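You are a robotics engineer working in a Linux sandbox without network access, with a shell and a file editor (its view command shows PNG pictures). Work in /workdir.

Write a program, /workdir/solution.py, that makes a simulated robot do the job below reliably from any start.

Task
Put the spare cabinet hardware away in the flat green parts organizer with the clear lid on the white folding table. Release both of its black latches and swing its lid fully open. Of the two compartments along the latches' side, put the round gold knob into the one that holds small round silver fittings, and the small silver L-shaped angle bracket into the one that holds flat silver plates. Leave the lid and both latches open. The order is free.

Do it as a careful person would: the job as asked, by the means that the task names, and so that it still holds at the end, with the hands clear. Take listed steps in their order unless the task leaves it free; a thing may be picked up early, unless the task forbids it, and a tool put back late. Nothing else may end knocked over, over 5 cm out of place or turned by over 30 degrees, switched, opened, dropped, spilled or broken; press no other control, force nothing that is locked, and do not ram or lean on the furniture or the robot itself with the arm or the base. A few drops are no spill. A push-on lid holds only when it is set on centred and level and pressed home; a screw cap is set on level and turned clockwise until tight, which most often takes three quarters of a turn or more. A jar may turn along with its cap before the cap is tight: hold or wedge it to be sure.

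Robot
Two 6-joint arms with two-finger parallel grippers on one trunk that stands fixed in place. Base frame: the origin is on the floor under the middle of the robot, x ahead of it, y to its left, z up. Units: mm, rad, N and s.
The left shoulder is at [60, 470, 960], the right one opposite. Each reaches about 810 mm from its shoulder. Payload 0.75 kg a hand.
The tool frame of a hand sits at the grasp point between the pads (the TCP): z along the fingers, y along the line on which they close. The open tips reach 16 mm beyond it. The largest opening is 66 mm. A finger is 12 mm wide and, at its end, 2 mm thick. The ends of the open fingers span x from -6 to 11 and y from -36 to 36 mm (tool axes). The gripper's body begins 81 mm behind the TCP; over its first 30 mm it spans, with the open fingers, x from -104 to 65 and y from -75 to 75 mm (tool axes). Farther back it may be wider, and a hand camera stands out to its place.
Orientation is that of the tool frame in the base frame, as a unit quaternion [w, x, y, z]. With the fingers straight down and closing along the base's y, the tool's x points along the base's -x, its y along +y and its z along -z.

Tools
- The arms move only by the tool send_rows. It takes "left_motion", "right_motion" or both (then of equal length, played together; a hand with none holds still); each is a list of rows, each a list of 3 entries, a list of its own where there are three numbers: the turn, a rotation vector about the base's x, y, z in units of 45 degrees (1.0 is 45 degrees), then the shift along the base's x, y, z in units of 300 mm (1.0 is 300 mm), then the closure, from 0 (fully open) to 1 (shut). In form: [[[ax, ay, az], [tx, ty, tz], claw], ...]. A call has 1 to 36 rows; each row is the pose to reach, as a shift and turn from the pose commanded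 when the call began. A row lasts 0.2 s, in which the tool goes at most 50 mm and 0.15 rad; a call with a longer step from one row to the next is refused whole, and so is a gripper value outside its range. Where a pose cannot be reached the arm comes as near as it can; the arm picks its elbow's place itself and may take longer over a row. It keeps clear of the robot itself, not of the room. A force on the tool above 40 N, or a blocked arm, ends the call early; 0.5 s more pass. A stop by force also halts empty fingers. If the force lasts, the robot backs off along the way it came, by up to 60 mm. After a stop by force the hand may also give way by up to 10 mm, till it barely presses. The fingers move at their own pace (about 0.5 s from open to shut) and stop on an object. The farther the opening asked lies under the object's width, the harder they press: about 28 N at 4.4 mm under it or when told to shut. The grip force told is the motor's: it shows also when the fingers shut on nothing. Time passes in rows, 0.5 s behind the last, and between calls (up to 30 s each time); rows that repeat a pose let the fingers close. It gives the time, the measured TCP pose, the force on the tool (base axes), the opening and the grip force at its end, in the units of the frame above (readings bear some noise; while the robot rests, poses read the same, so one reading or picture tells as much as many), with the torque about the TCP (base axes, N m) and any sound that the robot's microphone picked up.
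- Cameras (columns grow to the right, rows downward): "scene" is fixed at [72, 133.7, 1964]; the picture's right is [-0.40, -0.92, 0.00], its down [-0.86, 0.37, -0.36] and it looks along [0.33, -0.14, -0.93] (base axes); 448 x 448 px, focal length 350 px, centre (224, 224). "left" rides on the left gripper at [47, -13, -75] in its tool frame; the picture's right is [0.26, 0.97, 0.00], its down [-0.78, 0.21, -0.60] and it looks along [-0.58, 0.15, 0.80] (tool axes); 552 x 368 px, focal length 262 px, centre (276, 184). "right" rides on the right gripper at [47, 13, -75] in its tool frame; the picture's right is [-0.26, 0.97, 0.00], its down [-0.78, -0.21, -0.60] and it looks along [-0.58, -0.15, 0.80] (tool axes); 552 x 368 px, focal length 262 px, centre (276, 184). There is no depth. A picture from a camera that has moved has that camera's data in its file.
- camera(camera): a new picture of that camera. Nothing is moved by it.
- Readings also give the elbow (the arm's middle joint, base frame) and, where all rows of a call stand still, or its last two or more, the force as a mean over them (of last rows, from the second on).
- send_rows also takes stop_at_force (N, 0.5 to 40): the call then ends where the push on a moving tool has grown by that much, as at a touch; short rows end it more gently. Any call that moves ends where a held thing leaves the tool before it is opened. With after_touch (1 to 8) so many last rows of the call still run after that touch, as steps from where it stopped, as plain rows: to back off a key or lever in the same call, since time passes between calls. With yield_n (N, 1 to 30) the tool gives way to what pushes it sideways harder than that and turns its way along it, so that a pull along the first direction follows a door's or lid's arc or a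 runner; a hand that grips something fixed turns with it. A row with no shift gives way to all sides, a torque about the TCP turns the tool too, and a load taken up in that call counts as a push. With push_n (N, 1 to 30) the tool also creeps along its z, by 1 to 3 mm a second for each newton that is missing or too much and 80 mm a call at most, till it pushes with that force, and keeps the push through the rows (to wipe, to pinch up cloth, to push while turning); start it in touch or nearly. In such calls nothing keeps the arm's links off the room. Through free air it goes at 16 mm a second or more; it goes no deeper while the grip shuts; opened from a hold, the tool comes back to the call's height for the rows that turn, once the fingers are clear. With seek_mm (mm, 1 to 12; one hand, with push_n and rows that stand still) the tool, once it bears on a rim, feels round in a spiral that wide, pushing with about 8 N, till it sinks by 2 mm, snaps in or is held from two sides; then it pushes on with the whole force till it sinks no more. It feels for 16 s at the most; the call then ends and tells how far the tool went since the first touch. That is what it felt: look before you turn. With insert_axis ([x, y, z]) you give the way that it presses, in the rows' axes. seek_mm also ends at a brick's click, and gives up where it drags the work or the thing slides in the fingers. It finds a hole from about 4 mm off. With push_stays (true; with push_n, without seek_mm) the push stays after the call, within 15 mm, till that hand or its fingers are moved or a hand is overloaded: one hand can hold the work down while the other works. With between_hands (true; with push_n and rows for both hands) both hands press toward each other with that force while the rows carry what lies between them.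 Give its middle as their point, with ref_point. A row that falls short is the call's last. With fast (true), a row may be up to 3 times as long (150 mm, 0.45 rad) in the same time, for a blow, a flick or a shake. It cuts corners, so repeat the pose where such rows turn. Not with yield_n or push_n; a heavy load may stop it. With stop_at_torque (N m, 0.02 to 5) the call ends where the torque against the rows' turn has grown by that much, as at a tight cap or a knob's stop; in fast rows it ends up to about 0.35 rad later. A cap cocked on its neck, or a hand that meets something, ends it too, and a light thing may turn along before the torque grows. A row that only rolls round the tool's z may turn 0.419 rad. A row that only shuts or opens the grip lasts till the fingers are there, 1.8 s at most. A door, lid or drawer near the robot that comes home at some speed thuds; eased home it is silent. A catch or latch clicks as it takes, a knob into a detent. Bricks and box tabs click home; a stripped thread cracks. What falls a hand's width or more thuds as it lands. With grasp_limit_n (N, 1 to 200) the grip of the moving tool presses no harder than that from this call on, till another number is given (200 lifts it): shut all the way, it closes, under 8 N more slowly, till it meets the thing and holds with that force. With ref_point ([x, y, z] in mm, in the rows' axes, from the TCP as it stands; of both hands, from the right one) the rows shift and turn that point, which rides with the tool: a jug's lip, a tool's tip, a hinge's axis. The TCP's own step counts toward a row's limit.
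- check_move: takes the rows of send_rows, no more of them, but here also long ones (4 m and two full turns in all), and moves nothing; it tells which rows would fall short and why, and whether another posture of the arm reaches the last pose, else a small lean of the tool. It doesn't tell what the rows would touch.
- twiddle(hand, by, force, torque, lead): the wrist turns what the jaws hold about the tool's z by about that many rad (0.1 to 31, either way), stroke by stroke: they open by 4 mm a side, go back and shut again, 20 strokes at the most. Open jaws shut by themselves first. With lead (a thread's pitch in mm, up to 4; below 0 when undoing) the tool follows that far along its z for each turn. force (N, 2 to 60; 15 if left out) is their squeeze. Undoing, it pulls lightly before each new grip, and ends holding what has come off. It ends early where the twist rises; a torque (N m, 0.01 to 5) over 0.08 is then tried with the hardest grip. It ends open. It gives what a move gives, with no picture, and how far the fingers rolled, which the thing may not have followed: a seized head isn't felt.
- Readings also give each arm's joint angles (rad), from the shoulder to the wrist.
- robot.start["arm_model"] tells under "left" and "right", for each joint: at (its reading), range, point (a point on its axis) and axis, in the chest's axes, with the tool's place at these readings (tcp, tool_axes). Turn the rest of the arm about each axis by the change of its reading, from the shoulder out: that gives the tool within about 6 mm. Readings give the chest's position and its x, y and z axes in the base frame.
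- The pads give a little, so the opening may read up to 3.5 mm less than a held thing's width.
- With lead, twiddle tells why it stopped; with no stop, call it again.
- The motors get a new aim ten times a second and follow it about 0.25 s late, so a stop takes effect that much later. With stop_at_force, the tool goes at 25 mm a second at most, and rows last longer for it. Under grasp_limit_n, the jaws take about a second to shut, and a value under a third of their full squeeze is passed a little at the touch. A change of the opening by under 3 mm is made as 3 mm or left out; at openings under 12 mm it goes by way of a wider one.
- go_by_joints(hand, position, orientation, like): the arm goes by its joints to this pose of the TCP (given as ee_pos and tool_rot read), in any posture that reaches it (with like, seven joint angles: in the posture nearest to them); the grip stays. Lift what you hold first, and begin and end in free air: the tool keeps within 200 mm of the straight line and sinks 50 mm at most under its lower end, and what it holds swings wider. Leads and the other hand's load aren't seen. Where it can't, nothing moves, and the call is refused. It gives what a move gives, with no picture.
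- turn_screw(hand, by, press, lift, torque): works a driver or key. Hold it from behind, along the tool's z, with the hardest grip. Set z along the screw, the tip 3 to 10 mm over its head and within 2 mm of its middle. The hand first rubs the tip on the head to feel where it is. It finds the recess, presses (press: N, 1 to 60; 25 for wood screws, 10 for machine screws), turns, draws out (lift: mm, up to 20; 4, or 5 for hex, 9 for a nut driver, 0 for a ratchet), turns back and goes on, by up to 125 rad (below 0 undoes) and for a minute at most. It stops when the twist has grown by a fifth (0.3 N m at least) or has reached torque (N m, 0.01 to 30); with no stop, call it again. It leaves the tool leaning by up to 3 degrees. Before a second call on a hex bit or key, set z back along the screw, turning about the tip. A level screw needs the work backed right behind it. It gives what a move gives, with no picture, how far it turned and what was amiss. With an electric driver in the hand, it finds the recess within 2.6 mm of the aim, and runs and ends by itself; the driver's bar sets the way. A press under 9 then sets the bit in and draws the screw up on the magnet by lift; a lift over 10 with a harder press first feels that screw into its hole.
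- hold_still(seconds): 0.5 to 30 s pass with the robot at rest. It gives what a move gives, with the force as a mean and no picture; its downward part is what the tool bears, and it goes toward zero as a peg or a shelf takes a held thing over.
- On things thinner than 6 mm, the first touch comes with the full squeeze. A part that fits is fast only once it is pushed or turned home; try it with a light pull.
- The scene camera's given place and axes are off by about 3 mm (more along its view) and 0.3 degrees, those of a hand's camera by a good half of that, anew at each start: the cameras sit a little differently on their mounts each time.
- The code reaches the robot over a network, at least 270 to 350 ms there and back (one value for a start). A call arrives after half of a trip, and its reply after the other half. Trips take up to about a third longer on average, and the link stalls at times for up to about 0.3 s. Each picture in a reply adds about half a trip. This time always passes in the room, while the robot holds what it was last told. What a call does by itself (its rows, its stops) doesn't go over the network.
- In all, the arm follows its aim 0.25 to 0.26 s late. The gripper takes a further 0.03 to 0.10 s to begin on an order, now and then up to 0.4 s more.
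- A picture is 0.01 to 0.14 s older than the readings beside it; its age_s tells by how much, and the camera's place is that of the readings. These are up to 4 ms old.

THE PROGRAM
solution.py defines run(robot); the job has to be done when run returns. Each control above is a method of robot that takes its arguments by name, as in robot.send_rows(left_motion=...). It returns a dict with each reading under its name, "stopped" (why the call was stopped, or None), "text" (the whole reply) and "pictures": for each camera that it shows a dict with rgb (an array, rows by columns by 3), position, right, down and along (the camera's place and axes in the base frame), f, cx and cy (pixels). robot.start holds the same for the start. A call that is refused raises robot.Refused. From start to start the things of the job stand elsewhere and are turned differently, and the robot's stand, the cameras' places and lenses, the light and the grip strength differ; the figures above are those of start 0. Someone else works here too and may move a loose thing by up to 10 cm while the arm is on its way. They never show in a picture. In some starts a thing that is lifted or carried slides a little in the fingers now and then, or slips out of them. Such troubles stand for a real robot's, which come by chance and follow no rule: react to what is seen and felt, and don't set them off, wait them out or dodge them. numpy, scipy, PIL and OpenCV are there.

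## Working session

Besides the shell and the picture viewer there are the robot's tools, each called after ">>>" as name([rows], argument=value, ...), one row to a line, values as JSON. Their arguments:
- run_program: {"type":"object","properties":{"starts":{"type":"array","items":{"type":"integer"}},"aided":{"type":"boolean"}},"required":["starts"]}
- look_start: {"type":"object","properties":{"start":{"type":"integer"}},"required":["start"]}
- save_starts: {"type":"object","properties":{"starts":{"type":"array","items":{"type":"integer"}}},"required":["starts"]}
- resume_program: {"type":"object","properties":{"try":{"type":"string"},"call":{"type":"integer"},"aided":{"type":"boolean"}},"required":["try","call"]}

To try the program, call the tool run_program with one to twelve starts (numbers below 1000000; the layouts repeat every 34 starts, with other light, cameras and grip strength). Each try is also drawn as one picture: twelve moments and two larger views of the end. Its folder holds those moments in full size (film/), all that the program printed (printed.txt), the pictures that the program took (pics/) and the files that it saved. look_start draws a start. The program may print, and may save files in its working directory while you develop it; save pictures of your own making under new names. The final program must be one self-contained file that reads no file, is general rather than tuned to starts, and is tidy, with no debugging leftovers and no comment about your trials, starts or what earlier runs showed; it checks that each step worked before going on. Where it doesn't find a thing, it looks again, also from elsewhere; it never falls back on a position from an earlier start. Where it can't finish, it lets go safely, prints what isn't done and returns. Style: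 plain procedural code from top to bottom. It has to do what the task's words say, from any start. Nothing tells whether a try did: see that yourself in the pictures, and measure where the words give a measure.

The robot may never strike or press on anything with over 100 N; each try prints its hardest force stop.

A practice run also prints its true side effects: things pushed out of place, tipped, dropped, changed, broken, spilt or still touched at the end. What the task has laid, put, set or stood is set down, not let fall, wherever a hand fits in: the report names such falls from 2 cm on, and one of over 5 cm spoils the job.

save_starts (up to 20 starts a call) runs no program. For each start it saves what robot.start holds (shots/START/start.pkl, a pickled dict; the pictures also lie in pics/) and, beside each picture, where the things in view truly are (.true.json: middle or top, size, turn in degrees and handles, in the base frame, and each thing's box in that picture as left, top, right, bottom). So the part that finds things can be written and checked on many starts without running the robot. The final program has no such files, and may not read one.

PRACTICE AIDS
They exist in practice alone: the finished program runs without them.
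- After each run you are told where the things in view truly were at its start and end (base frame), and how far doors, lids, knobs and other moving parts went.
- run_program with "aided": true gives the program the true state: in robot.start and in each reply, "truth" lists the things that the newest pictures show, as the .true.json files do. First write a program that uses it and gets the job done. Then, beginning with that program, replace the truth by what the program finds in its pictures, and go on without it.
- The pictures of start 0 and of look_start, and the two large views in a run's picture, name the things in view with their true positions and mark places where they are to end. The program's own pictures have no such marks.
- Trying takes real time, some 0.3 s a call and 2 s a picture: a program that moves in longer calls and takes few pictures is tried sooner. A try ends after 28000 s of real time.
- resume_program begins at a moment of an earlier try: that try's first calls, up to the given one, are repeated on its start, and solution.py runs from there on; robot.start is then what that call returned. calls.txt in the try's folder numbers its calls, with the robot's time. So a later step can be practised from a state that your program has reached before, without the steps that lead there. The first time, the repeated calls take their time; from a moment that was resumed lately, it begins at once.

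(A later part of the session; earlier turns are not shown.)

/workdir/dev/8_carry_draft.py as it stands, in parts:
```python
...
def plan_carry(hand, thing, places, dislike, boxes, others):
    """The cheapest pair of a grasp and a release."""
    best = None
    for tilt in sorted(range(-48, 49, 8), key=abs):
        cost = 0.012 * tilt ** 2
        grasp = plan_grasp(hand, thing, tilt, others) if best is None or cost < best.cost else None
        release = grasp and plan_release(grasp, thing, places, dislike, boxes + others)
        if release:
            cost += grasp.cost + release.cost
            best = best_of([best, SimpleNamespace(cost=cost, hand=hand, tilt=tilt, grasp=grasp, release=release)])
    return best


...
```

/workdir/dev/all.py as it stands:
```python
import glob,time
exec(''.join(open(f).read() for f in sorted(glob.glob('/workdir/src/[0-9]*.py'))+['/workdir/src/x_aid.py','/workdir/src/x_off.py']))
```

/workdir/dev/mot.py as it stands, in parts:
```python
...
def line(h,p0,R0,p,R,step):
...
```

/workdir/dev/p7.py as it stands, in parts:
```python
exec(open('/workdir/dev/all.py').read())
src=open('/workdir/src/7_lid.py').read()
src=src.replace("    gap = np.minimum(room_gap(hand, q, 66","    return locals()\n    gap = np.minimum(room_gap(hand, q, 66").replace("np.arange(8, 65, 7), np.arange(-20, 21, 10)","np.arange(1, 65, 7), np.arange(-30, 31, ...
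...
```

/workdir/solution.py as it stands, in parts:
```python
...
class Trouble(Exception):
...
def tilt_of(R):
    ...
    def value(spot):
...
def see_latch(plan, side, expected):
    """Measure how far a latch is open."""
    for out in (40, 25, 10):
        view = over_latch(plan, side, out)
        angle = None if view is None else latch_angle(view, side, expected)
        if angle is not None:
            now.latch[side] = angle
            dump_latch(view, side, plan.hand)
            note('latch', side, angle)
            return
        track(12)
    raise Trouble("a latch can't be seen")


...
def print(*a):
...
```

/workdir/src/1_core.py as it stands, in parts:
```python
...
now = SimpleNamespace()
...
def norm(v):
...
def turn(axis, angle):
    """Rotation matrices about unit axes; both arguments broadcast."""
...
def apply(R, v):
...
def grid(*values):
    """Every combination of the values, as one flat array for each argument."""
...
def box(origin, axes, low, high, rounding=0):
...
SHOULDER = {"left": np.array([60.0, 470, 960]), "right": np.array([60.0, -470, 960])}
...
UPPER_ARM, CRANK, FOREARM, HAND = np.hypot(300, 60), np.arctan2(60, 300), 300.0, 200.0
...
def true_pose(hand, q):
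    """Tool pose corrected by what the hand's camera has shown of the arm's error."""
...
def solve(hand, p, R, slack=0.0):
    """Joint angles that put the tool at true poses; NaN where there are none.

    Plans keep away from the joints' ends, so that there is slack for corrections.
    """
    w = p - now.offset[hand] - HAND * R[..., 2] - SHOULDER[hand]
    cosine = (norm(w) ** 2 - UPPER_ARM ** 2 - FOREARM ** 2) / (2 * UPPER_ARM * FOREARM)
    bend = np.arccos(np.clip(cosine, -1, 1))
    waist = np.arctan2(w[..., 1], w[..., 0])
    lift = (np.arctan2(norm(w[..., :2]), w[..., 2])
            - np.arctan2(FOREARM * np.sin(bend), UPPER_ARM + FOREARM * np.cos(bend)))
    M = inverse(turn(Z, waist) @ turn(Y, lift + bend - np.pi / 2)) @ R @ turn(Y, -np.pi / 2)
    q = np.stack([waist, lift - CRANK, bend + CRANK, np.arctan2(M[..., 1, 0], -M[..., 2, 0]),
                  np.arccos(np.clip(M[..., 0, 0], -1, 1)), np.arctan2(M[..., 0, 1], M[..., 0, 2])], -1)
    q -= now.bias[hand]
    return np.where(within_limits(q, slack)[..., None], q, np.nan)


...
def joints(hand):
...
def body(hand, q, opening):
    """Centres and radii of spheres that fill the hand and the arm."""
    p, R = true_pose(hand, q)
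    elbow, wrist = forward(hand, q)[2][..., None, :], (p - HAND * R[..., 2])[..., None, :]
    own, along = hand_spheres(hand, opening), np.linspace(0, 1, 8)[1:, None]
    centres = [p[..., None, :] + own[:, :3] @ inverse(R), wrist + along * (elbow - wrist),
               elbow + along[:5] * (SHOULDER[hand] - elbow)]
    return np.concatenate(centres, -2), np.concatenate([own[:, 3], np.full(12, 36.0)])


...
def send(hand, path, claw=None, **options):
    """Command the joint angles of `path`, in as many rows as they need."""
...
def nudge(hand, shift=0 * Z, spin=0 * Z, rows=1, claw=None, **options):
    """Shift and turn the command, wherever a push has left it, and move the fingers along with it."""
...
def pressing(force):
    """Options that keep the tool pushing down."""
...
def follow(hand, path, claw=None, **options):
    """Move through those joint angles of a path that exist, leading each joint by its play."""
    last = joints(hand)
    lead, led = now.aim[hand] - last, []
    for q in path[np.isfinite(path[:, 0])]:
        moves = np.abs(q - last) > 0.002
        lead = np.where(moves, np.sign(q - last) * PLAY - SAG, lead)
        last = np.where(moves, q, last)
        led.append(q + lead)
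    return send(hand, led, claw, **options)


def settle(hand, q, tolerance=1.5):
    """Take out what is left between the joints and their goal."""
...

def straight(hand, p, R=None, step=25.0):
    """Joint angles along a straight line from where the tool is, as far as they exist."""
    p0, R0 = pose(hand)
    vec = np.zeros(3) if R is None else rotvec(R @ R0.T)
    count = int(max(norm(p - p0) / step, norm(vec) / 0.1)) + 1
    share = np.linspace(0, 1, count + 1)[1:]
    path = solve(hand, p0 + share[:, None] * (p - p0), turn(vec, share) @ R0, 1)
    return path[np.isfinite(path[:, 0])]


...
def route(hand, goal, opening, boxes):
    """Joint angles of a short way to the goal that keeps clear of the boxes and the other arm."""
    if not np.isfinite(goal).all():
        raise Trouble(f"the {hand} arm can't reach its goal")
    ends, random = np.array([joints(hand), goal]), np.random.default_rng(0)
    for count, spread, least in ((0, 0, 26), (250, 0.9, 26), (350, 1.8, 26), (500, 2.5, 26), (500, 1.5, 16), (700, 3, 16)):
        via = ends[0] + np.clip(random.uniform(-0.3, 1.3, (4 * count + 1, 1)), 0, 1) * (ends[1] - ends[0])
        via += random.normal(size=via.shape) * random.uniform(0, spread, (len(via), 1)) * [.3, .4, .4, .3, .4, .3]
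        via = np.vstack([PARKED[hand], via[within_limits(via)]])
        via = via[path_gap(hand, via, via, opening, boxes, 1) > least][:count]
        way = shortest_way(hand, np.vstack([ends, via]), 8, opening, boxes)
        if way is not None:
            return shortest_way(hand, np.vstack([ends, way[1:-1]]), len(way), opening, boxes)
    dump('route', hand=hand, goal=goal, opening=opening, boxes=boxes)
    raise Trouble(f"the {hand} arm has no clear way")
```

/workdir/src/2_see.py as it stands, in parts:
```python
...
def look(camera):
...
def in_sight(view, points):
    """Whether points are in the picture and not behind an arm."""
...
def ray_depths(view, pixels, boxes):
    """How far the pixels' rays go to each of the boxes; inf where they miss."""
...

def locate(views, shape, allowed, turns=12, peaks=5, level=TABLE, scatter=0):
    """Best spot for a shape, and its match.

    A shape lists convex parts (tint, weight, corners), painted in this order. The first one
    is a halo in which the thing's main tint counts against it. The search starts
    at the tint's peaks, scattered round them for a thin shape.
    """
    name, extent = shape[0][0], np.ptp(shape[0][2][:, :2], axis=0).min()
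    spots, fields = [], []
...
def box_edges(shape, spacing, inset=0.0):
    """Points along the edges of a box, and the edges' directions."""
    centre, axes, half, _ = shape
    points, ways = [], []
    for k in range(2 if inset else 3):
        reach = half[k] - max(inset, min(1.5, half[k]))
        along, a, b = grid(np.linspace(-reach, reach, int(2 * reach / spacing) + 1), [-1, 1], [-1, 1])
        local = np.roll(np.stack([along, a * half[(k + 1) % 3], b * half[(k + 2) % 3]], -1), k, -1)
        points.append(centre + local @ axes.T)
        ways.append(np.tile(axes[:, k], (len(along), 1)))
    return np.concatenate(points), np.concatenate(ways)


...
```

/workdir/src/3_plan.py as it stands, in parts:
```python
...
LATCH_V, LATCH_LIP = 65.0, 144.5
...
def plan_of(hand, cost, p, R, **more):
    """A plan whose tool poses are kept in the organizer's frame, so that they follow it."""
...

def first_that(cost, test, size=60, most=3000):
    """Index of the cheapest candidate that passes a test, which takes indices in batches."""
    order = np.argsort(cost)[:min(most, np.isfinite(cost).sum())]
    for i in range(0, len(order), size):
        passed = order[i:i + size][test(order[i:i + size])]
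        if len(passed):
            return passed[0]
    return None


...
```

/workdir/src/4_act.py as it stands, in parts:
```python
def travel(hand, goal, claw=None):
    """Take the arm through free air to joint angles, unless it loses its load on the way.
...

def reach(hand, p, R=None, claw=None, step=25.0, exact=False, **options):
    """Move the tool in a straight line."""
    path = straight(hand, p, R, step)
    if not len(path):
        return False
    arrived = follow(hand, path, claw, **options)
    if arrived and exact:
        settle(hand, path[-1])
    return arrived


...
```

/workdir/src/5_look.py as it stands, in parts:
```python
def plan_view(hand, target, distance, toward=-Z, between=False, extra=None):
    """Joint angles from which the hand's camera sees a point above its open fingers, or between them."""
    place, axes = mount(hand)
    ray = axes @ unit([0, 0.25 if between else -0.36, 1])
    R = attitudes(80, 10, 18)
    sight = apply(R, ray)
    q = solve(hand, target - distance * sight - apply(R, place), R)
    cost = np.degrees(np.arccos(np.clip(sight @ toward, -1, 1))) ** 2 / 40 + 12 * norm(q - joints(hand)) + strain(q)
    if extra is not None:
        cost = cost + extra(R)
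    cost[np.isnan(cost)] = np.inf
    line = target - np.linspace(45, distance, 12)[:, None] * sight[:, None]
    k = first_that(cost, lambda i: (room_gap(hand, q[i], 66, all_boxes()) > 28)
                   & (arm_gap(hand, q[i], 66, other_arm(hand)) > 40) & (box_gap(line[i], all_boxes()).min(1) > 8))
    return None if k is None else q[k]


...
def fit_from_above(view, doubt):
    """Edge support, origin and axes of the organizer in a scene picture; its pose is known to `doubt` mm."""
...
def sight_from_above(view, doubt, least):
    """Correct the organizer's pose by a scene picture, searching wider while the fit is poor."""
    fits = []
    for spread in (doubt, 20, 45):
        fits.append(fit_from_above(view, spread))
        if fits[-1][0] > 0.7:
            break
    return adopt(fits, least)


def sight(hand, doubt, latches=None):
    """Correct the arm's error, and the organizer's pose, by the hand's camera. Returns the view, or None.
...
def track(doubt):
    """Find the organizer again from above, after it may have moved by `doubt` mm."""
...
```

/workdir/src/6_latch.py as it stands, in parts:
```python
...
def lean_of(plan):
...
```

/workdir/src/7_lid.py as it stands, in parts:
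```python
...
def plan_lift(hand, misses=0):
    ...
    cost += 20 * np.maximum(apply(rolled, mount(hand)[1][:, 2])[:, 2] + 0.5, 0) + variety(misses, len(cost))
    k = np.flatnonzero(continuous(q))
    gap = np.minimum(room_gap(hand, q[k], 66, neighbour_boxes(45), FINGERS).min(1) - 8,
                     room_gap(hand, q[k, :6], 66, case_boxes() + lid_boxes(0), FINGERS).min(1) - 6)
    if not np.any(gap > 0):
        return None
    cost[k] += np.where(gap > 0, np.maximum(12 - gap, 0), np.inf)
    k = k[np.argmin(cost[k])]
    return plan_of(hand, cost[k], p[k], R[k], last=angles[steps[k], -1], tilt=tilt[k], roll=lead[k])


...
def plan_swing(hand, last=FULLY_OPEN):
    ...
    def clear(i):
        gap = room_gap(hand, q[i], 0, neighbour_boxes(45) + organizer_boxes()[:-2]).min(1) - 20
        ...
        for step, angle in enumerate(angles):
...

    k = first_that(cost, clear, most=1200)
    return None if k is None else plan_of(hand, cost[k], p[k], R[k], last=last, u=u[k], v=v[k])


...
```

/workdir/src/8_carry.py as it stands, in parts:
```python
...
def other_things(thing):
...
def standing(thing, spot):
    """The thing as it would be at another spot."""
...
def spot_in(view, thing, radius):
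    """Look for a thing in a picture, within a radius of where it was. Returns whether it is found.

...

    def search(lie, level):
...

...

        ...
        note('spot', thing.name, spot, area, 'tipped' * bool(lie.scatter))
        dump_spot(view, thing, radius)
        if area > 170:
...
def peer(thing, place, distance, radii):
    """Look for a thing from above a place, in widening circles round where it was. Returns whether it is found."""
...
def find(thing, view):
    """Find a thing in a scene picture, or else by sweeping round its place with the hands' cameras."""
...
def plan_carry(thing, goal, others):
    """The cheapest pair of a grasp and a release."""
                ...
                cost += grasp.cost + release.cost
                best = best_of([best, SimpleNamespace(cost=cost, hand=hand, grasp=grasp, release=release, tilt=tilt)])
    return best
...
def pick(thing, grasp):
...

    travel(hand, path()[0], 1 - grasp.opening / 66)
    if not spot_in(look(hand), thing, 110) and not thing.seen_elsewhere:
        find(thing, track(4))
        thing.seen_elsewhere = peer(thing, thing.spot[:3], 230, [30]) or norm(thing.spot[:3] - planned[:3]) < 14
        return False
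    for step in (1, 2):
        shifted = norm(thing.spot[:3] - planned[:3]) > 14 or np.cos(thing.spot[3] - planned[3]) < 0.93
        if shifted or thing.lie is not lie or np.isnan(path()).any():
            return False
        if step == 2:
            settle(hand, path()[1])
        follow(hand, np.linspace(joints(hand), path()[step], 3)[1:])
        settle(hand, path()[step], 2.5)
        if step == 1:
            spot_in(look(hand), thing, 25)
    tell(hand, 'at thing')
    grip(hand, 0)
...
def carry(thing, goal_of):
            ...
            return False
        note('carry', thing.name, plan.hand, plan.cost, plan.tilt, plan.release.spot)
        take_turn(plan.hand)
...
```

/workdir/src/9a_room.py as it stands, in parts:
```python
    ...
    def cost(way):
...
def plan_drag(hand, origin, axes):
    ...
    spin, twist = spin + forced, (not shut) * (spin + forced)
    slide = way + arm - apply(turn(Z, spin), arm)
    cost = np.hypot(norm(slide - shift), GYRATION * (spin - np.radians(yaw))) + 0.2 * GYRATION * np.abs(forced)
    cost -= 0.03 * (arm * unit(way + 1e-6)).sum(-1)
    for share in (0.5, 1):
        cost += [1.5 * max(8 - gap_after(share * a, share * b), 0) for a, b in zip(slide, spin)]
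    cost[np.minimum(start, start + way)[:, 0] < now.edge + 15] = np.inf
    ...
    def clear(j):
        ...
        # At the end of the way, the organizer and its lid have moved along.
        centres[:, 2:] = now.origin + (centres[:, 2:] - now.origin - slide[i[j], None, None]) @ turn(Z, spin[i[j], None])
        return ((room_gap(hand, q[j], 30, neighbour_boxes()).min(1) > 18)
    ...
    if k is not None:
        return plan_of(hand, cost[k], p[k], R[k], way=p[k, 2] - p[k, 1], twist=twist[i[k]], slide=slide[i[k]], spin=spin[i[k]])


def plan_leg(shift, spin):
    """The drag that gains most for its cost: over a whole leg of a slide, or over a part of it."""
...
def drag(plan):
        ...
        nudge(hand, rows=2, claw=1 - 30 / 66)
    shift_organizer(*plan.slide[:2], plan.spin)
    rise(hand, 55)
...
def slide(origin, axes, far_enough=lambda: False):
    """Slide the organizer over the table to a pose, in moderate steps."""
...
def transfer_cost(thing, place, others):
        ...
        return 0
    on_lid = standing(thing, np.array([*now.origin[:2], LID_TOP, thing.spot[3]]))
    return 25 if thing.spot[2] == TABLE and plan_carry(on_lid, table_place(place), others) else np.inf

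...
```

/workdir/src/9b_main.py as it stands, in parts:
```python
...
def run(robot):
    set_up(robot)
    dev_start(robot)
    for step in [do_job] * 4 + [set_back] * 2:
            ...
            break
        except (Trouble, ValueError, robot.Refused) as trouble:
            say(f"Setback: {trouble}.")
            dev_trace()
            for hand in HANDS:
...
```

```bash
cd /workdir; cp -r src dev/src_048
python - <<'EOF'
import re
def sub(f,a,b):
    s=open(f).read(); assert s.count(a)==1,(f,a,s.count(a)); open(f,'w').write(s.replace(a,b))
sub('src/7_lid.py',", last=angles[steps[k], -1], tilt=tilt[k], roll=lead[k])",", last=angles[steps[k], -1])")
sub('src/7_lid.py',"p[k], R[k], last=last, u=u[k], v=v[k])","p[k], R[k])")
sub('src/8_carry.py',"release=release, tilt=tilt)","release=release)")
sub('src/8_carry.py',"plan.cost, plan.tilt, plan.release.spot","plan.cost, tilt_of(plan.grasp.R), plan.release.spot")
sub('src/9b_main.py',"except (Trouble, ValueError, robot.Refused) as trouble:","except Exception as trouble:")
EOF
grep -n "plan.last" src/*.py
cat > mkfinal <<'EOF'
#!/usr/bin/env python3
"""Build solution.py from src/[0-9]*.py without the development calls."""
import ast, glob, re, sys
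DEV = {'tell','note','spy','dump','dump_latch','dump_spot','dev_start','dev_end','dev_trace'}
text = ''.join(open(f).read() for f in sorted(glob.glob('/workdir/src/[0-9]*.py')))
drop = set()
for n in ast.walk(ast.parse(text)):
    if isinstance(n, ast.Expr) and isinstance(n.value, ast.Call) and getattr(n.value.func, 'id', '') in DEV:
        drop |= set(range(n.lineno, n.end_lineno + 1))
text = ''.join(l for i, l in enumerate(text.splitlines(True), 1) if i not in drop)
text = re.sub(r'\bsay\(', 'print(', text)
ast.parse(text)
open(sys.argv[1] if len(sys.argv) > 1 else '/workdir/solution.py', 'w').write(text)
print(len(text.splitlines()), 'lines; longest', max(map(len, text.splitlines())))
EOF
chmod +x mkfinal; ./mkfinal /tmp/final.py
python -m pyflakes /tmp/final.py 2>&1 | head; python - <<'EOF'
import ast,builtins,collections
t=ast.parse(open('/tmp/final.py').read())
names=collections.Counter(n.id for n in ast.walk(t) if isinstance(n,ast.Name) and isinstance(n.ctx,ast.Load))
top=set()
for n in t.body:
    if isinstance(n,(ast.FunctionDef,ast.ClassDef)): top.add(n.name)
    elif isinstance(n,ast.Assign):
        top|={x.id for tg in n.targets for x in ast.walk(tg) if isinstance(x,ast.Name)}
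    elif isinstance(n,(ast.Import,ast.ImportFrom)): top|={(a.asname or a.name) for a in n.names}
print('unused top',[x for x in top if not names[x]])
for f in [n for n in t.body if isinstance(n,ast.FunctionDef)]:
    st={x.id for x in ast.walk(f) if isinstance(x,ast.Name) and isinstance(x.ctx,ast.Store)}|{a.arg for x in ast.walk(f) if isinstance(x,ast.arguments) for a in x.args+([x.vararg] if x.vararg else [])+([x.kwarg] if x.kwarg else [])}|{x.name for x in ast.walk(f) if isinstance(x,ast.FunctionDef) and x is not f}|{x.name for x in ast.walk(f) if isinstance(x,ast.ExceptHandler)}
    ld={x.id for x in ast.walk(f) if isinstance(x,ast.Name) and isinstance(x.ctx,ast.Load)}
    un=st-ld-{'_',None}; ud=ld-st-top-set(dir(builtins)); sh=st&top
    if un or ud or sh: print(f.name,'unused',un,'undefined',ud,'shadows',sh)
# attributes set but never read
src=open('/tmp/final.py').read()
kw={k.arg for n in ast.walk(t) if isinstance(n,ast.Call) and getattr(n.func,'id','') in('SimpleNamespace','plan_of') for k in n.keywords}|{n.attr for n in ast.walk(t) if isinstance(n,ast.Attribute) and isinstance(n.ctx,ast.Store)}
rd={n.attr for n in ast.walk(t) if isinstance(n,ast.Attribute) and isinstance(n.ctx,ast.Load)}
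print('attrs never read',kw-rd)
# default params never passed
for f in [n for n in t.body if isinstance(n,ast.FunctionDef)]:
    args=[a.arg for a in f.args.args]; nd=len(f.args.defaults)
    calls=[c for c in ast.walk(t) if isinstance(c,ast.Call) and getattr(c.func,'id','')==f.name]
    for i,a in enumerate(args):
        if i>=len(args)-nd:
            used=[len(c.args)>i or any(k.arg in(a,None) for k in c.keywords) or any(isinstance(x,ast.Starred) for x in c.args) for c in calls]
            if not any(used): print(f.name,a,'never passed')
            elif all(used): print(f.name,a,'always passed')
    if f.args.kwarg and not any(k.arg not in args for c in calls for k in c.keywords): print(f.name,'kwargs unused')
EOF
```

```text
src/7_lid.py:94:        now.lid = plan.last if width(hand) > 30 else now.lid
2057 lines; longest 137
python3.13: No module named pyflakes
unused top ['run']
solve unused set() undefined set() shadows {'lift'}
path_cost unused {'R'} undefined set() shadows set()
route unused set() undefined set() shadows {'spread'}
box_edges unused set() undefined set() shadows {'reach'}
plan_view unused set() undefined set() shadows {'sight'}
fit_from_above unused set() undefined set() shadows {'spread'}
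sight_from_above unused set() undefined set() shadows {'spread'}
sight unused set() undefined set() shadows {'spread'}
plan_drag unused set() undefined set() shadows {'slide'}
transfer_cost unused set() undefined set() shadows {'on_lid'}
attrs never read {None}
straight R always passed
straight step always passed
locate turns always passed
locate peaks always passed
first_that size never passed
reach step never passed
reach kwargs unused
```

```bash
cd /workdir; for s in 37 60 58 66 52 39; do echo == $s; grep -E "Setback|Not done|LOST|NOT HELD|stopped|isn't|home|cpu|Trace" runs/048_start$s/log.txt | cut -c1-200 | head -14; done
```

```text
== 37
    home [-12.9 -30.1   0. ] -47.62
    home [ -8.9 -33.5   0. ] -17.38
    home [ -9.  -33.6   0. ] -17.32
cpu 150 t 739
== 60
    home [54.8 56.9  0. ] 57.11
    home [27.4 -7.3  0. ] 20.36
    home [27.4 -7.2  0. ] 20.32
cpu 169 t 708
== 58
    NOT HELD True
    LOST knob [487.5 255.1 897.3]
    home [-18.   36.7   0. ] 22.02
    home [-18.2  36.7   0. ] 22.05
cpu 171 t 636
== 66
    home [-9.5  0.6  0. ] -2.80
    home [-9.4  0.6  0. ] -2.81
cpu 103 t 424
== 52
    home [ 6.7 -7.6  0. ] -0.02
    home [ 6.5 -7.6  0. ] -0.03
cpu 40 t 343
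== 39
    home [-48.  -25.1   0. ] -7.42
    home [-24.3 -14.3   0. ] -8.57
    home [-24.4 -14.2   0. ] -8.61
cpu 203 t 600
```

```bash
cd /workdir; grep -n -B14 -A22 "NOT HELD" runs/048_start58/log.txt | cut -c1-190; ls runs/048_start58 | head -30; ls runs/048_start58/pics | wc -l
```

```text
6-    above 0.92 [ 0.   0.  -0.  -0.8]
7-    spot knob [494.3 242.1 880.    0.1] 466.76 
8-    spot bracket [369.9 261.2 880.    2.6] 721.59 
9-    best pose 121.91 [ -7.6 -60.8   0. ] -22.00
10-    delivery knob 88.93
11-    above 0.93 [-0.  -0.   0.  -0.7]
12-    sight right [0.92] [ 0.2 -0.   0.  -0.2 -0.1  0.1 -0.3  0.2 -0.1  0.1 -0.   0.1]
13-    better place knob 87.57 [ 389. -315.  880.]
14-    carry knob left 9.82 -24 [409.5  14.8 975.    6.1]
15-    sight left [0.9] [ 0.3  0.1  0.2  0.3 -0.2 -0.7 -0.3  0.3 -0.3  0.  -0.1 -0.1]
16-    spot knob [492.9 251.1 880.    0. ] 552.30 
17-    spot knob [ 200. -720.  880.    0.] -1000000.00 
18-at thing left t 88.3 tip [-228.1   19.7  883.2] F [14.2, -5.8, -5.7] w 56.0   
19-gripped left t 89.9 tip [-229.5   18.4  882.5] F [15.8, -6.2, -1.5] w 0.0   
20:    NOT HELD True
21-    LOST knob [487.5 255.1 897.3]
22-    above 0.92 [-0.   0.  -0.  -0.7]
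23-    spot knob [428.  264.  880.   -0.3] 488.82 
24-    carry knob left 12.05 24 [409.4  14.8 975.    1.9]
25-    spot knob [427.4 265.7 880.    0.6] 503.82 
26-    spot knob [428.4 266.6 880.    0.1] 496.80 
27-at thing left t 111.7 tip [-246.6  -48.5  888.4] F [14.6, -5.4, -0.3] w 55.7   
28-gripped left t 113.3 tip [-247.3  -48.4  888.4] F [6.4, -2.4, 0.1] w 28.1   
29-    sight left [0.69] [-0.2 -0.1  0.  -0.1  0.3  0.2 -0.2  0.1  0.1  0.2 -0.1  0.2]
30-put left t 133.1 tip [  4.2 -78.5 980.6] F [13.0, -19.9, 8.5] w 27.4   
31-      TRUE left latch 0 right latch 0 lid -0 moved [0. 0.] 0.0
32-    spot knob [408.   14.3 975.    0.2] 512.79 
33-    delivery knob inf
34-    above 0.92 [-0.1  0.  -0.  -0.6]
35-    better place knob 34.48 [ 494. -405.  880.]
36-    carry knob right 11.97 -24 [ 494.  -405.   880.     7.4]
37-    spot knob [400.    7.4 975.   -0.3] 541.87 
38-    spot knob [401.3   8.4 975.   -0.3] 412.28 
39-at thing right t 161.7 tip [  2.3 -89.2 986.4] F [-1.6, -2.6, -6.5] w 56.0   
40-gripped right t 163.3 tip [  2.2 -89.4 986.4] F [1.8, 2.7, 0.4] w 29.1   
41-put right t 178.8 tip [426.5 -30.5 892.5] F [12.3, 1.5, 17.7] w 29.1   
42-      TRUE left latch 0 right latch 0 lid -0 moved [0. 0.] 0.0
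calls.txt
film
film.png
latch087.pkl
latch103.pkl
latch110.pkl
latch174.pkl
latch178.pkl
latch185.pkl
log.txt
pics
place012.pkl
place034.pkl
place046.pkl
printed.txt
solution.py
spot008.pkl
spot049.pkl
spot050.pkl
spot055.pkl
spot114.pkl
spot115.pkl
spot148.pkl
spot149.pkl
spot160.pkl
spot161.pkl
spot167.pkl
spot168.pkl
start.pkl
174
```

```bash
cd /workdir; python - <<'EOF'
import glob,re
n=0;bad=[];ar={'knob':[],'bracket':[]}
for f in sorted(glob.glob('runs/0[34]*/log.txt')):
    L=open(f).read().split('\n')
    for i,l in enumerate(L):
        if l.startswith('at thing') and 'spot' in L[i-1]:
            m=re.search(r'spot (\w+) \[.*\] (-?[\d.]+)',L[i-1]); n+=1
            a=float(m.group(2)); ar[m.group(1)].append(a)
            if a<170: bad.append((f,L[i-2],L[i-1],L[i+1]))
print(n)
import numpy as np
for k,v in ar.items(): print(k,len(v),np.percentile(v,[0,2,5,25,50]).round())
for b in bad: print(*[x[:120] for x in b],sep='\n   ')
EOF
```

```text
233
knob 108 [-1.00e+06  2.19e+02  3.21e+02  4.69e+02  4.87e+02]
bracket 125 [-1.00e+06 -9.30e+01 -2.70e+01  4.12e+02  5.46e+02]
runs/031_start4/log.txt
       spot bracket [345.3 320.1 880.    4.7] 858.84
       spot bracket [ 200. -720.  880.    0.] -1000000.00
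   gripped left t 288.3 tip [-121.7 -222.   892.1] F [4.8, -2.1, -6.4] w 0.0   
runs/039_start29/log.txt
       spot knob [445.7 212.9 880.   -0.2] 522.89
       spot knob [ 200. -720.  880.    0.] -1000000.00
   gripped left t 211.3 tip [ 219.1 -110.2  888.7] F [2.5, -2.4, -8.1] w 0.0   
runs/042_start11/log.txt
       spot bracket [312.4 268.1 880.    2.4] -78.17 
       spot bracket [306.  260.1 880.    4. ] -171.66 tipped
   gripped left t 131.8 tip [-197.1 -106.2  890.8] F [-5.2, 2.9, 3.7] w 1.1   
runs/042_start11/log.txt
       spot bracket [327.6 108.3 884.    2.9] -95.83 
       spot bracket [318.1 118.  884.    0.3] -26.67 tipped
   gripped left t 589.0 tip [-41.5 -41.3 900.1] F [-6.9, 6.4, 12.2] w 0.0   
runs/042_start11/log.txt
       spot bracket [340.1 100.4 884.   -0.2] -37.25 
       spot bracket [325.5 103.1 884.    1.1] -17.24 tipped
   gripped left t 671.0 tip [-52.4 -42.4 900.6] F [-6.1, 6.2, 5.8] w 0.0   
runs/042_start11/log.txt
       spot bracket [368.4 143.3 884.    2.1] -98.06 
       spot bracket [373.7 138.  884.    3.4] -55.05 tipped
   gripped left t 791.2 tip [-37.1 -27.  899.4] F [-5.3, 6.3, 18.2] w 0.0   
runs/042_start11/log.txt
       spot bracket [346.9 164.  884.    5.6] -19.53 
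       spot bracket [345.6 165.  884.    6. ] -14.09 tipped
   gripped left t 869.1 tip [-105.4  -42.5  898.7] F [1.9, -5.8, 17.6] w 0.0   
runs/042_start11/log.txt
       spot bracket [348.1 100.1 884.    3.7] -94.21 
       spot bracket [340.1 103.9 884.    0.9] -15.66 tipped
   gripped left t 984.3 tip [-49.  -32.  901.1] F [-3.2, 2.7, 22.8] w 0.0   
runs/042_start11/log.txt
       spot bracket [354.9 101.  884.    3.9] -117.70 
       spot bracket [351.9 101.1 884.    0.8] -32.43 tipped
   gripped left t 1061.2 tip [-51.1 -30.3 900.1] F [-7.1, 9.0, 14.5] w 0.0   
runs/042_start11/log.txt
       spot bracket [334.9  96.  884.    5.4] -120.46 
       spot bracket [333.2  98.2 884.    0.6] -15.39 tipped
   gripped left t 1140.4 tip [-36.1 -26.4 900.1] F [-0.1, -4.3, 24.4] w 0.0   
runs/042_start11/log.txt
       spot bracket [346.5  92.6 884.    3.1] -66.12 
       spot bracket [348.2  91.8 884.    6.1] -13.69 tipped
   gripped left t 1181.3 tip [-38.3 -28.7 899.7] F [0.2, -1.8, 22.1] w 0.0   
runs/042_start11/log.txt
       spot bracket [349.   96.6 884.    3.5] -72.99 
       spot bracket [339.8 102.  884.    7.1] -11.41 tipped
   gripped left t 1302.0 tip [-48.1 -35.3 900. ] F [4.9, -4.0, 25.2] w 0.0   
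runs/042_start11/log.txt
       spot bracket [376.4 175.7 884.    2.7] 0.21 
       spot bracket [379.4 189.  884.    1. ] 89.38 tipped
   gripped left t 1452.2 tip [-98.4 -70.9 902.9] F [2.7, -2.9, 2.4] w 0.0   
runs/042_start11/log.txt
       spot bracket [389.9 159.2 884.    1.3] -8.35 
       spot bracket [386.  190.4 884.    1. ] -26.61 tipped
   gripped left t 1522.2 tip [-100.1  -67.2  902.6] F [2.3, -3.1, 3.2] w 0.0   
runs/042_start11/log.txt
       spot bracket [361.1  89.  884.    5.8] -128.98 
       spot bracket [378.9  97.6 884.    0.7] -17.64 tipped
   gripped left t 1644.6 tip [-33.1 -66.4 899.4] F [3.4, -3.9, 24.3] w 0.0   
runs/042_start11/log.txt
       spot bracket [346.5 100.9 884.    5.4] -80.16 
       spot bracket [343.  105.1 884.    6.7] -50.84 tipped
   gripped left t 1718.9 tip [-55.  -59.4 899.4] F [-9.4, 10.8, 14.8] w 0.0   
runs/043_start32/log.txt
       spot bracket [557.4 498.1 880.    4.9] 115.91 
       spot bracket [550.8 496.6 880.    5. ] 165.64 tipped
   gripped left t 447.0 tip [ 502.6 -213.6  887.5] F [4.6, -0.4, 0.3] w 1.4   
runs/043_start37/log.txt
       spot bracket [ 467.6 -223.5  975.     6.2] -147.78 
       spot bracket [ 460.1 -210.5  975.     1.6] 29.62 tipped
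   gripped right t 632.0 tip [-10.  -43.6 980.2] F [15.6, 10.0, 1.0] w 0.0   
runs/043_start37/log.txt
       spot bracket [ 516.1 -254.9  884.     1.6] -5.57 
       spot bracket [ 507.9 -237.2  884.     2.1] -5.49 tipped
   gripped right t 730.1 tip [-74.1 -48.5 899. ] F [-10.0, -7.7, 15.2] w 0.0   
runs/048_start58/log.txt
       spot knob [492.9 251.1 880.    0. ] 552.30 
       spot knob [ 200. -720.  880.    0.] -1000000.00 
   gripped left t 89.9 tip [-229.5   18.4  882.5] F [15.8, -6.2, -1.5] w 0.0   
runs/048_start60/log.txt
       spot bracket [524.8 567.1 880.    5.1] -51.83 
       spot bracket [527.  580.7 880.    6.5] -127.59 tipped
   gripped left t 589.6 tip [-542.   134.8  891.9] F [-11.7, -4.5, 2.0] w 1.4   
```

```bash
cd /workdir; python - <<'EOF'
def sub(f,a,b,n=1):
    s=open(f).read(); assert s.count(a)==n,(f,a,s.count(a)); open(f,'w').write(s.replace(a,b))
sub('src/8_carry.py','''    travel(hand, path()[0], 1 - grasp.opening / 66)
    if not spot_in(look(hand), thing, 110) and not thing.seen_elsewhere:
        find(thing, track(4))
        thing.seen_elsewhere = peer(thing, thing.spot[:3], 230, [30]) or norm(thing.spot[:3] - planned[:3]) < 14
        return False
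    for step in (1, 2):
        shifted = norm(thing.spot[:3] - planned[:3]) > 14 or np.cos(thing.spot[3] - planned[3]) < 0.93
        if shifted or thing.lie is not lie or np.isnan(path()).any():
            return False
        if step == 2:
            settle(hand, path()[1])
        follow(hand, np.linspace(joints(hand), path()[step], 3)[1:])
        settle(hand, path()[step], 2.5)
        if step == 1:
            spot_in(look(hand), thing, 25)
''','''    def shifted():
        return norm(thing.spot[:3] - planned[:3]) > 14 or np.cos(thing.spot[3] - planned[3]) < 0.93

    above = path()[:1]
    travel(hand, above[0], 1 - grasp.opening / 66)
    for step, radius in ((1, 110), (2, 25)):
        missing = not spot_in(look(hand), thing, radius) and not thing.seen_elsewhere
        if missing or shifted() or thing.lie is not lie or np.isnan(path()).any():
            follow(hand, above)
            if missing:
                find(thing, track(4))
                thing.seen_elsewhere = peer(thing, thing.spot[:3], 230, [30]) or not shifted()
            return False
        if step == 2:
            settle(hand, path()[1])
        follow(hand, np.linspace(joints(hand), path()[step], 3)[1:])
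        settle(hand, path()[step], 2.5)
''')
# names that shadow functions, unused parameters
sub('src/1_core.py','''    lift = (np.arctan2(norm(w[..., :2]), w[..., 2])
            - np.arctan2(''','''    lean = (np.arctan2(norm(w[..., :2]), w[..., 2])
            - np.arctan2(''')
sub('src/1_core.py','turn(Y, lift + bend','turn(Y, lean + bend'); sub('src/1_core.py','[waist, lift - CRANK','[waist, lean - CRANK')
sub('src/1_core.py','''    p, R = true_pose(hand, q)
    risk''','''    p = true_pose(hand, q)[0]
    risk''')
sub('src/1_core.py','''    for count, spread, least in ((0, 0, 26), (250, 0.9, 26), (350, 1.8, 26), (500, 2.5, 26), (500, 1.5, 16), (700, 3, 16)):
''','''    searches = (0, 0, 26), (250, 0.9, 26), (350, 1.8, 26), (500, 2.5, 26), (500, 1.5, 16), (700, 3, 16)
    for count, scatter, least in searches:
''')
sub('src/1_core.py','random.uniform(0, spread,','random.uniform(0, scatter,')
sub('src/1_core.py','def straight(hand, p, R=None, step=25.0):','def straight(hand, p, R):'); sub('src/1_core.py','norm(p - p0) / step','norm(p - p0) / 25')
sub('src/2_see.py','''        reach = half[k] - max(inset, min(1.5, half[k]))
        along, a, b = grid(np.linspace(-reach, reach, int(2 * reach / spacing) + 1)''','''        end = half[k] - max(inset, min(1.5, half[k]))
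        along, a, b = grid(np.linspace(-end, end, int(2 * end / spacing) + 1)''')
sub('src/2_see.py','turns=12, peaks=5,','turns, peaks,')
sub('src/3_plan.py','def first_that(cost, test, size=60, most=3000):','def first_that(cost, test, most=3000):')
sub('src/3_plan.py','''    for i in range(0, len(order), size):
        passed = order[i:i + size][test(order[i:i + size])]''','''    for i in range(0, len(order), 60):
        passed = order[i:i + 60][test(order[i:i + 60])]''')
sub('src/4_act.py','''def reach(hand, p, R=None, claw=None, step=25.0, exact=False, **options):
    """Move the tool in a straight line."""
    path = straight(hand, p, R, step)
    if not len(path):
        return False
    arrived = follow(hand, path, claw, **options)
    if arrived and exact:
        settle(hand, path[-1])
    return arrived
''','''def reach(hand, p, R=None, claw=None, exact=False):
    """Move the tool in a straight line."""
    path = straight(hand, p, R)
    if len(path) and follow(hand, path, claw) and exact:
        settle(hand, path[-1])
''')
sub('src/5_look.py','sight = apply(R, ray)','gaze = apply(R, ray)'); sub('src/5_look.py','distance * sight -','distance * gaze -')
sub('src/5_look.py','np.clip(sight @ toward','np.clip(gaze @ toward'); sub('src/5_look.py','* sight[:, None]','* gaze[:, None]')
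s=open('src/5_look.py').read()
s=s.replace('for spread in (doubt, 20, 45):','for wider in (doubt, 20, 45):').replace('fit_from_above(view, spread)','fit_from_above(view, wider)').replace('spread','sizes')
open('src/5_look.py','w').write(s)
sub('src/9a_room.py','    slide = way + arm','    glide = way + arm'); sub('src/9a_room.py','norm(slide - shift)','norm(glide - shift)')
sub('src/9a_room.py','zip(slide, spin)','zip(glide, spin)'); sub('src/9a_room.py','- slide[i[j], None, None]','- glide[i[j], None, None]')
sub('src/9a_room.py','''        return plan_of(hand, cost[k], p[k], R[k], way=p[k, 2] - p[k, 1], twist=twist[i[k]], slide=slide[i[k]], spin=spin[i[k]])
''','''        return plan_of(hand, cost[k], p[k], R[k], way=p[k, 2] - p[k, 1],
                       twist=twist[i[k]], glide=glide[i[k]], spin=spin[i[k]])
    return None
''')
sub('src/9a_room.py','plan.slide[:2]','plan.glide[:2]')
sub('src/9a_room.py','    on_lid = standing(','    halfway = standing('); sub('src/9a_room.py','plan_carry(on_lid,','plan_carry(halfway,')
EOF
grep -n "reach(hand" src/*.py; grep -n "follow(.*=" src/*.py | grep -v "= follow" | head; ./mkfinal /tmp/final.py; awk 'length>120{print FILENAME":"FNR": "length": "$0}' src/[0-9]*.py | grep -v "note(\|tell(" | cut -c1-200
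```

```text
src/4_act.py:22:def reach(hand, p, R=None, claw=None, exact=False):
src/6_latch.py:76:    reach(hand, behind_lip(side, plan.way, plan.R) + 5 * Z, plan.R, claw=1 - 13 / 66, exact=True)
src/6_latch.py:106:    reach(hand, path[0], plan.R, claw=1, exact=True)
src/7_lid.py:99:        reach(hand, pose(hand)[0] - 50 * pose(hand)[1][:, 2])
src/1_core.py:260:def follow(hand, path, claw=None, **options):
2058 lines; longest 137
src/2_see.py:172: 121: ORGANIZER = [("case", -0.7, block([-185, -145, 0], [185, 145, 95])), ("case", 1, block([-158, -118, 0], [158, 118, 95]))]
src/2_see.py:186: 121:           ("steel", 4, block([-20, -20.5, 28], [20, -17.5, 30])), ("steel", 4, block([-20.5, -20, 28], [-17.5, 20, 30]))]
src/2_see.py:242: 121:             edge = np.where(np.minimum(inner, outer) > 2.15, np.maximum(edge, np.minimum(2.3 * np.abs(edge), 0.8)), edge)
src/3_plan.py:49: 121:     return [box(*frame, [156, -19.8, 922], [160.3, 19.8, 978]), box(*frame, [LATCH_LIP, -19.8, 975], [160.3, 19.8, 978]),
src/5_look.py:75: 124:     brushed = [{**now.latch, side: now.latch[side] - back} for side in (-1, 1) for back in (15, 30) if now.latch[side] > 40]
src/6_latch.py:82: 125:             done = nudge(hand, spin=np.radians(np.clip(2 * (lean - lean_of(plan)), -4, 5)) * axis, rows=3, **pressing(force))
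src/8_carry.py:93: 125:     leans, opening, spare = (np.arange(-30, 31, 10), thing.width + 11, -2) if inside else ([0, -12, 12], thing.width + 25, 4)
src/8_carry.py:131: 137:     return None if k is None else plan_of(hand, cost[k], p[k], R[k], spot=np.array([*places[k, :2], goal.level, thing.spot[3] + yaw[k]]))
src/9a_room.py:39: 127:     places = [distance * turn(Z, heading) @ X for distance, heading in zip(*grid([25, 45, 65, 85], np.arange(12) * np.pi / 6))]
src/9a_room.py:68: 126:         u, v, z = np.array([[u, 0, 926] for u in (-90, -65, -35, 35, 75, 115)] + [[-2, v, 926] for v in (-82, -35, 35, 82)]).T
src/9a_room.py:91: 121:         centres[:, 2:] = now.origin + (centres[:, 2:] - now.origin - glide[i[j], None, None]) @ turn(Z, spin[i[j], None])
src/9a_room.py:256: 121:         seen = in_sight(view, points) & np.isinf(ray_depths(view, pixels.reshape(-1, 2), known).min(-1)).reshape(x.shape)
src/9a_room.py:292: 126:     cost = (150 * marked + 0.5 * np.maximum(70 - room, 0) + 0.3 * np.maximum(110 - over, 0) + 0.4 * np.maximum(130 - apart, 0)
src/9a_room.py:295: 123:     least = cost + np.min([releases[hand] + 0.2 * np.maximum(norm(places - SHOULDER[hand]) - 540, 0) for hand in HANDS], 0)
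src/9a_room.py:316: 124:             yield 2 * cost_of(plan_grasp(hand, thing, tilt, other_things(thing)) for hand in HANDS for tilt in (0, -16, 16))
```

```bash
cd /workdir; python - <<'EOF'
def sub(f,a,b,n=1):
    s=open(f).read(); assert s.count(a)==n,(f,a,s.count(a)); open(f,'w').write(s.replace(a,b))
sub('src/1_core.py','''def follow(hand, path, claw=None, **options):''','''def follow(hand, path, claw=None):''')
sub('src/1_core.py','return send(hand, led, claw, **options)','return send(hand, led, claw)')
sub('src/2_see.py','[185, 145, 95])), ("case", 1,','[185, 145, 95])),\n             ("case", 1,')
sub('src/2_see.py','[20, -17.5, 30])), ("steel", 4,','[20, -17.5, 30])),\n          ("steel", 4,')
sub('src/2_see.py','''            edge = np.where(np.minimum(inner, outer) > 2.15, np.maximum(edge, np.minimum(2.3 * np.abs(edge), 0.8)), edge)
''','''            faint = np.minimum(2.3 * np.abs(edge), 0.8)
            edge = np.where(np.minimum(inner, outer) > 2.15, np.maximum(edge, faint), edge)
''')
sub('src/3_plan.py','[160.3, 19.8, 978]), box(*frame, [LATCH_LIP','[160.3, 19.8, 978]),\n            box(*frame, [LATCH_LIP')
sub('src/5_look.py','now.latch[side] - back} for side in (-1, 1) for back','now.latch[side] - back}\n               for side in (-1, 1) for back')
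sub('src/6_latch.py','''            done = nudge(hand, spin=np.radians(np.clip(2 * (lean - lean_of(plan)), -4, 5)) * axis, rows=3, **pressing(force))
''','''            spin = np.radians(np.clip(2 * (lean - lean_of(plan)), -4, 5)) * axis
            done = nudge(hand, spin=spin, rows=3, **pressing(force))
''')
sub('src/8_carry.py','''    leans, opening, spare = (np.arange(-30, 31, 10), thing.width + 11, -2) if inside else ([0, -12, 12], thing.width + 25, 4)
''','''    leans = np.arange(-30, 31, 10) if inside else [0, -12, 12]
    opening, spare = (thing.width + 11, -2) if inside else (thing.width + 25, 4)
''')
sub('src/8_carry.py','''    return None if k is None else plan_of(hand, cost[k], p[k], R[k], spot=np.array([*places[k, :2], goal.level, thing.spot[3] + yaw[k]]))
''','''    if k is None:
        return None
    return plan_of(hand, cost[k], p[k], R[k], spot=np.array([*places[k, :2], goal.level, thing.spot[3] + yaw[k]]))
''')
sub('src/9a_room.py','''    places = [distance * turn(Z, heading) @ X for distance, heading in zip(*grid([25, 45, 65, 85], np.arange(12) * np.pi / 6))]
''','''    places = [distance * turn(Z, k * np.pi / 6) @ X for distance in (25, 45, 65, 85) for k in range(12)]
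''')
sub('src/9a_room.py','35, 75, 115)] + [[-2, v, 926]','35, 75, 115)]\n                           + [[-2, v, 926]')
sub('src/9a_room.py','''        centres[:, 2:] = now.origin + (centres[:, 2:] - now.origin - glide[i[j], None, None]) @ turn(Z, spin[i[j], None])
''','''        from_end = centres[:, 2:] - now.origin - glide[i[j], None, None]
        centres[:, 2:] = now.origin + from_end @ turn(Z, spin[i[j], None])
''')
sub('src/9a_room.py','''        seen = in_sight(view, points) & np.isinf(ray_depths(view, pixels.reshape(-1, 2), known).min(-1)).reshape(x.shape)
''','''        unhidden = np.isinf(ray_depths(view, pixels.reshape(-1, 2), known).min(-1)).reshape(x.shape)
        seen = in_sight(view, points) & unhidden
''')
sub('src/9a_room.py','''    cost = (150 * marked + 0.5 * np.maximum(70 - room, 0) + 0.3 * np.maximum(110 - over, 0) + 0.4 * np.maximum(130 - apart, 0)
            + 0.4 * np.maximum(now.edge + 65 - places[:, 0], 0) + 0.03 * norm(places - thing.spot[:3]))
''','''    cost = (150 * marked + 0.5 * np.maximum(70 - room, 0) + 0.3 * np.maximum(110 - over, 0)
            + 0.4 * np.maximum(130 - apart, 0) + 0.4 * np.maximum(now.edge + 65 - places[:, 0], 0)
            + 0.03 * norm(places - thing.spot[:3]))
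''')
sub('src/9a_room.py','''    least = cost + np.min([releases[hand] + 0.2 * np.maximum(norm(places - SHOULDER[hand]) - 540, 0) for hand in HANDS], 0)
''','''    least = cost + np.min([releases[hand] + 0.2 * np.maximum(norm(places - SHOULDER[hand]) - 540, 0)
                           for hand in HANDS], 0)
''')
sub('src/9a_room.py','''other_things(thing)) for hand in HANDS for tilt in (0, -16, 16))''','''other_things(thing))
                              for hand in HANDS for tilt in (0, -16, 16))''')
EOF
./mkfinal; grep -n -i "truth\|open(\|pickle\|trial\|debug\|run 0\|TODO" solution.py | head; grep -n "#" solution.py | grep -v "# ---"; grep -n "print(" solution.py; python -c "import solution; print('ok')"; rm -rf __pycache__; md5sum solution.py; cp solution.py dev/final_a.py
```

```text
2073 lines; longest 120
639:            trial = shares @ motions + np.vstack([np.zeros(6), 1e-3 * motions])
640:            miss = ((project(view, moved(marks.points, pivot, trial)) - goal) * marks.normal).sum(-1)
1805:                trial = origin + distance * turn(Z, np.radians(heading)) @ axes[:, 0], turn(Z, np.radians(yaw)) @ axes
1806:                best = min(best, (total(*trial, best[0]), *trial), key=lambda found: found[0])
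106:# A joint comes to rest SAG beyond its command, less PLAY in the way it last moved.
109:# Spheres (x, y, z, radius) that fill one shut finger, and the rest of the hand.
444:# For light, green and warm: the tint rises from nothing to full, stays, and falls off again.
598:            # Before a dark background, a faint step either way counts.
1077:    # The outer fingertip may be caught under the hook: shutting the hand toward it sets it free.
1671:        # At the end of the way, the organizer and its lid have moved along.
1547:        print(f"The {thing.name} isn't seen where it was set down.")
2068:            print(f"Setback: {trouble}.")
2073:        print(f"Not done: {what}.")
ok
0d6d8ac23fa057babcb9b84594b0cfe7  solution.py
```

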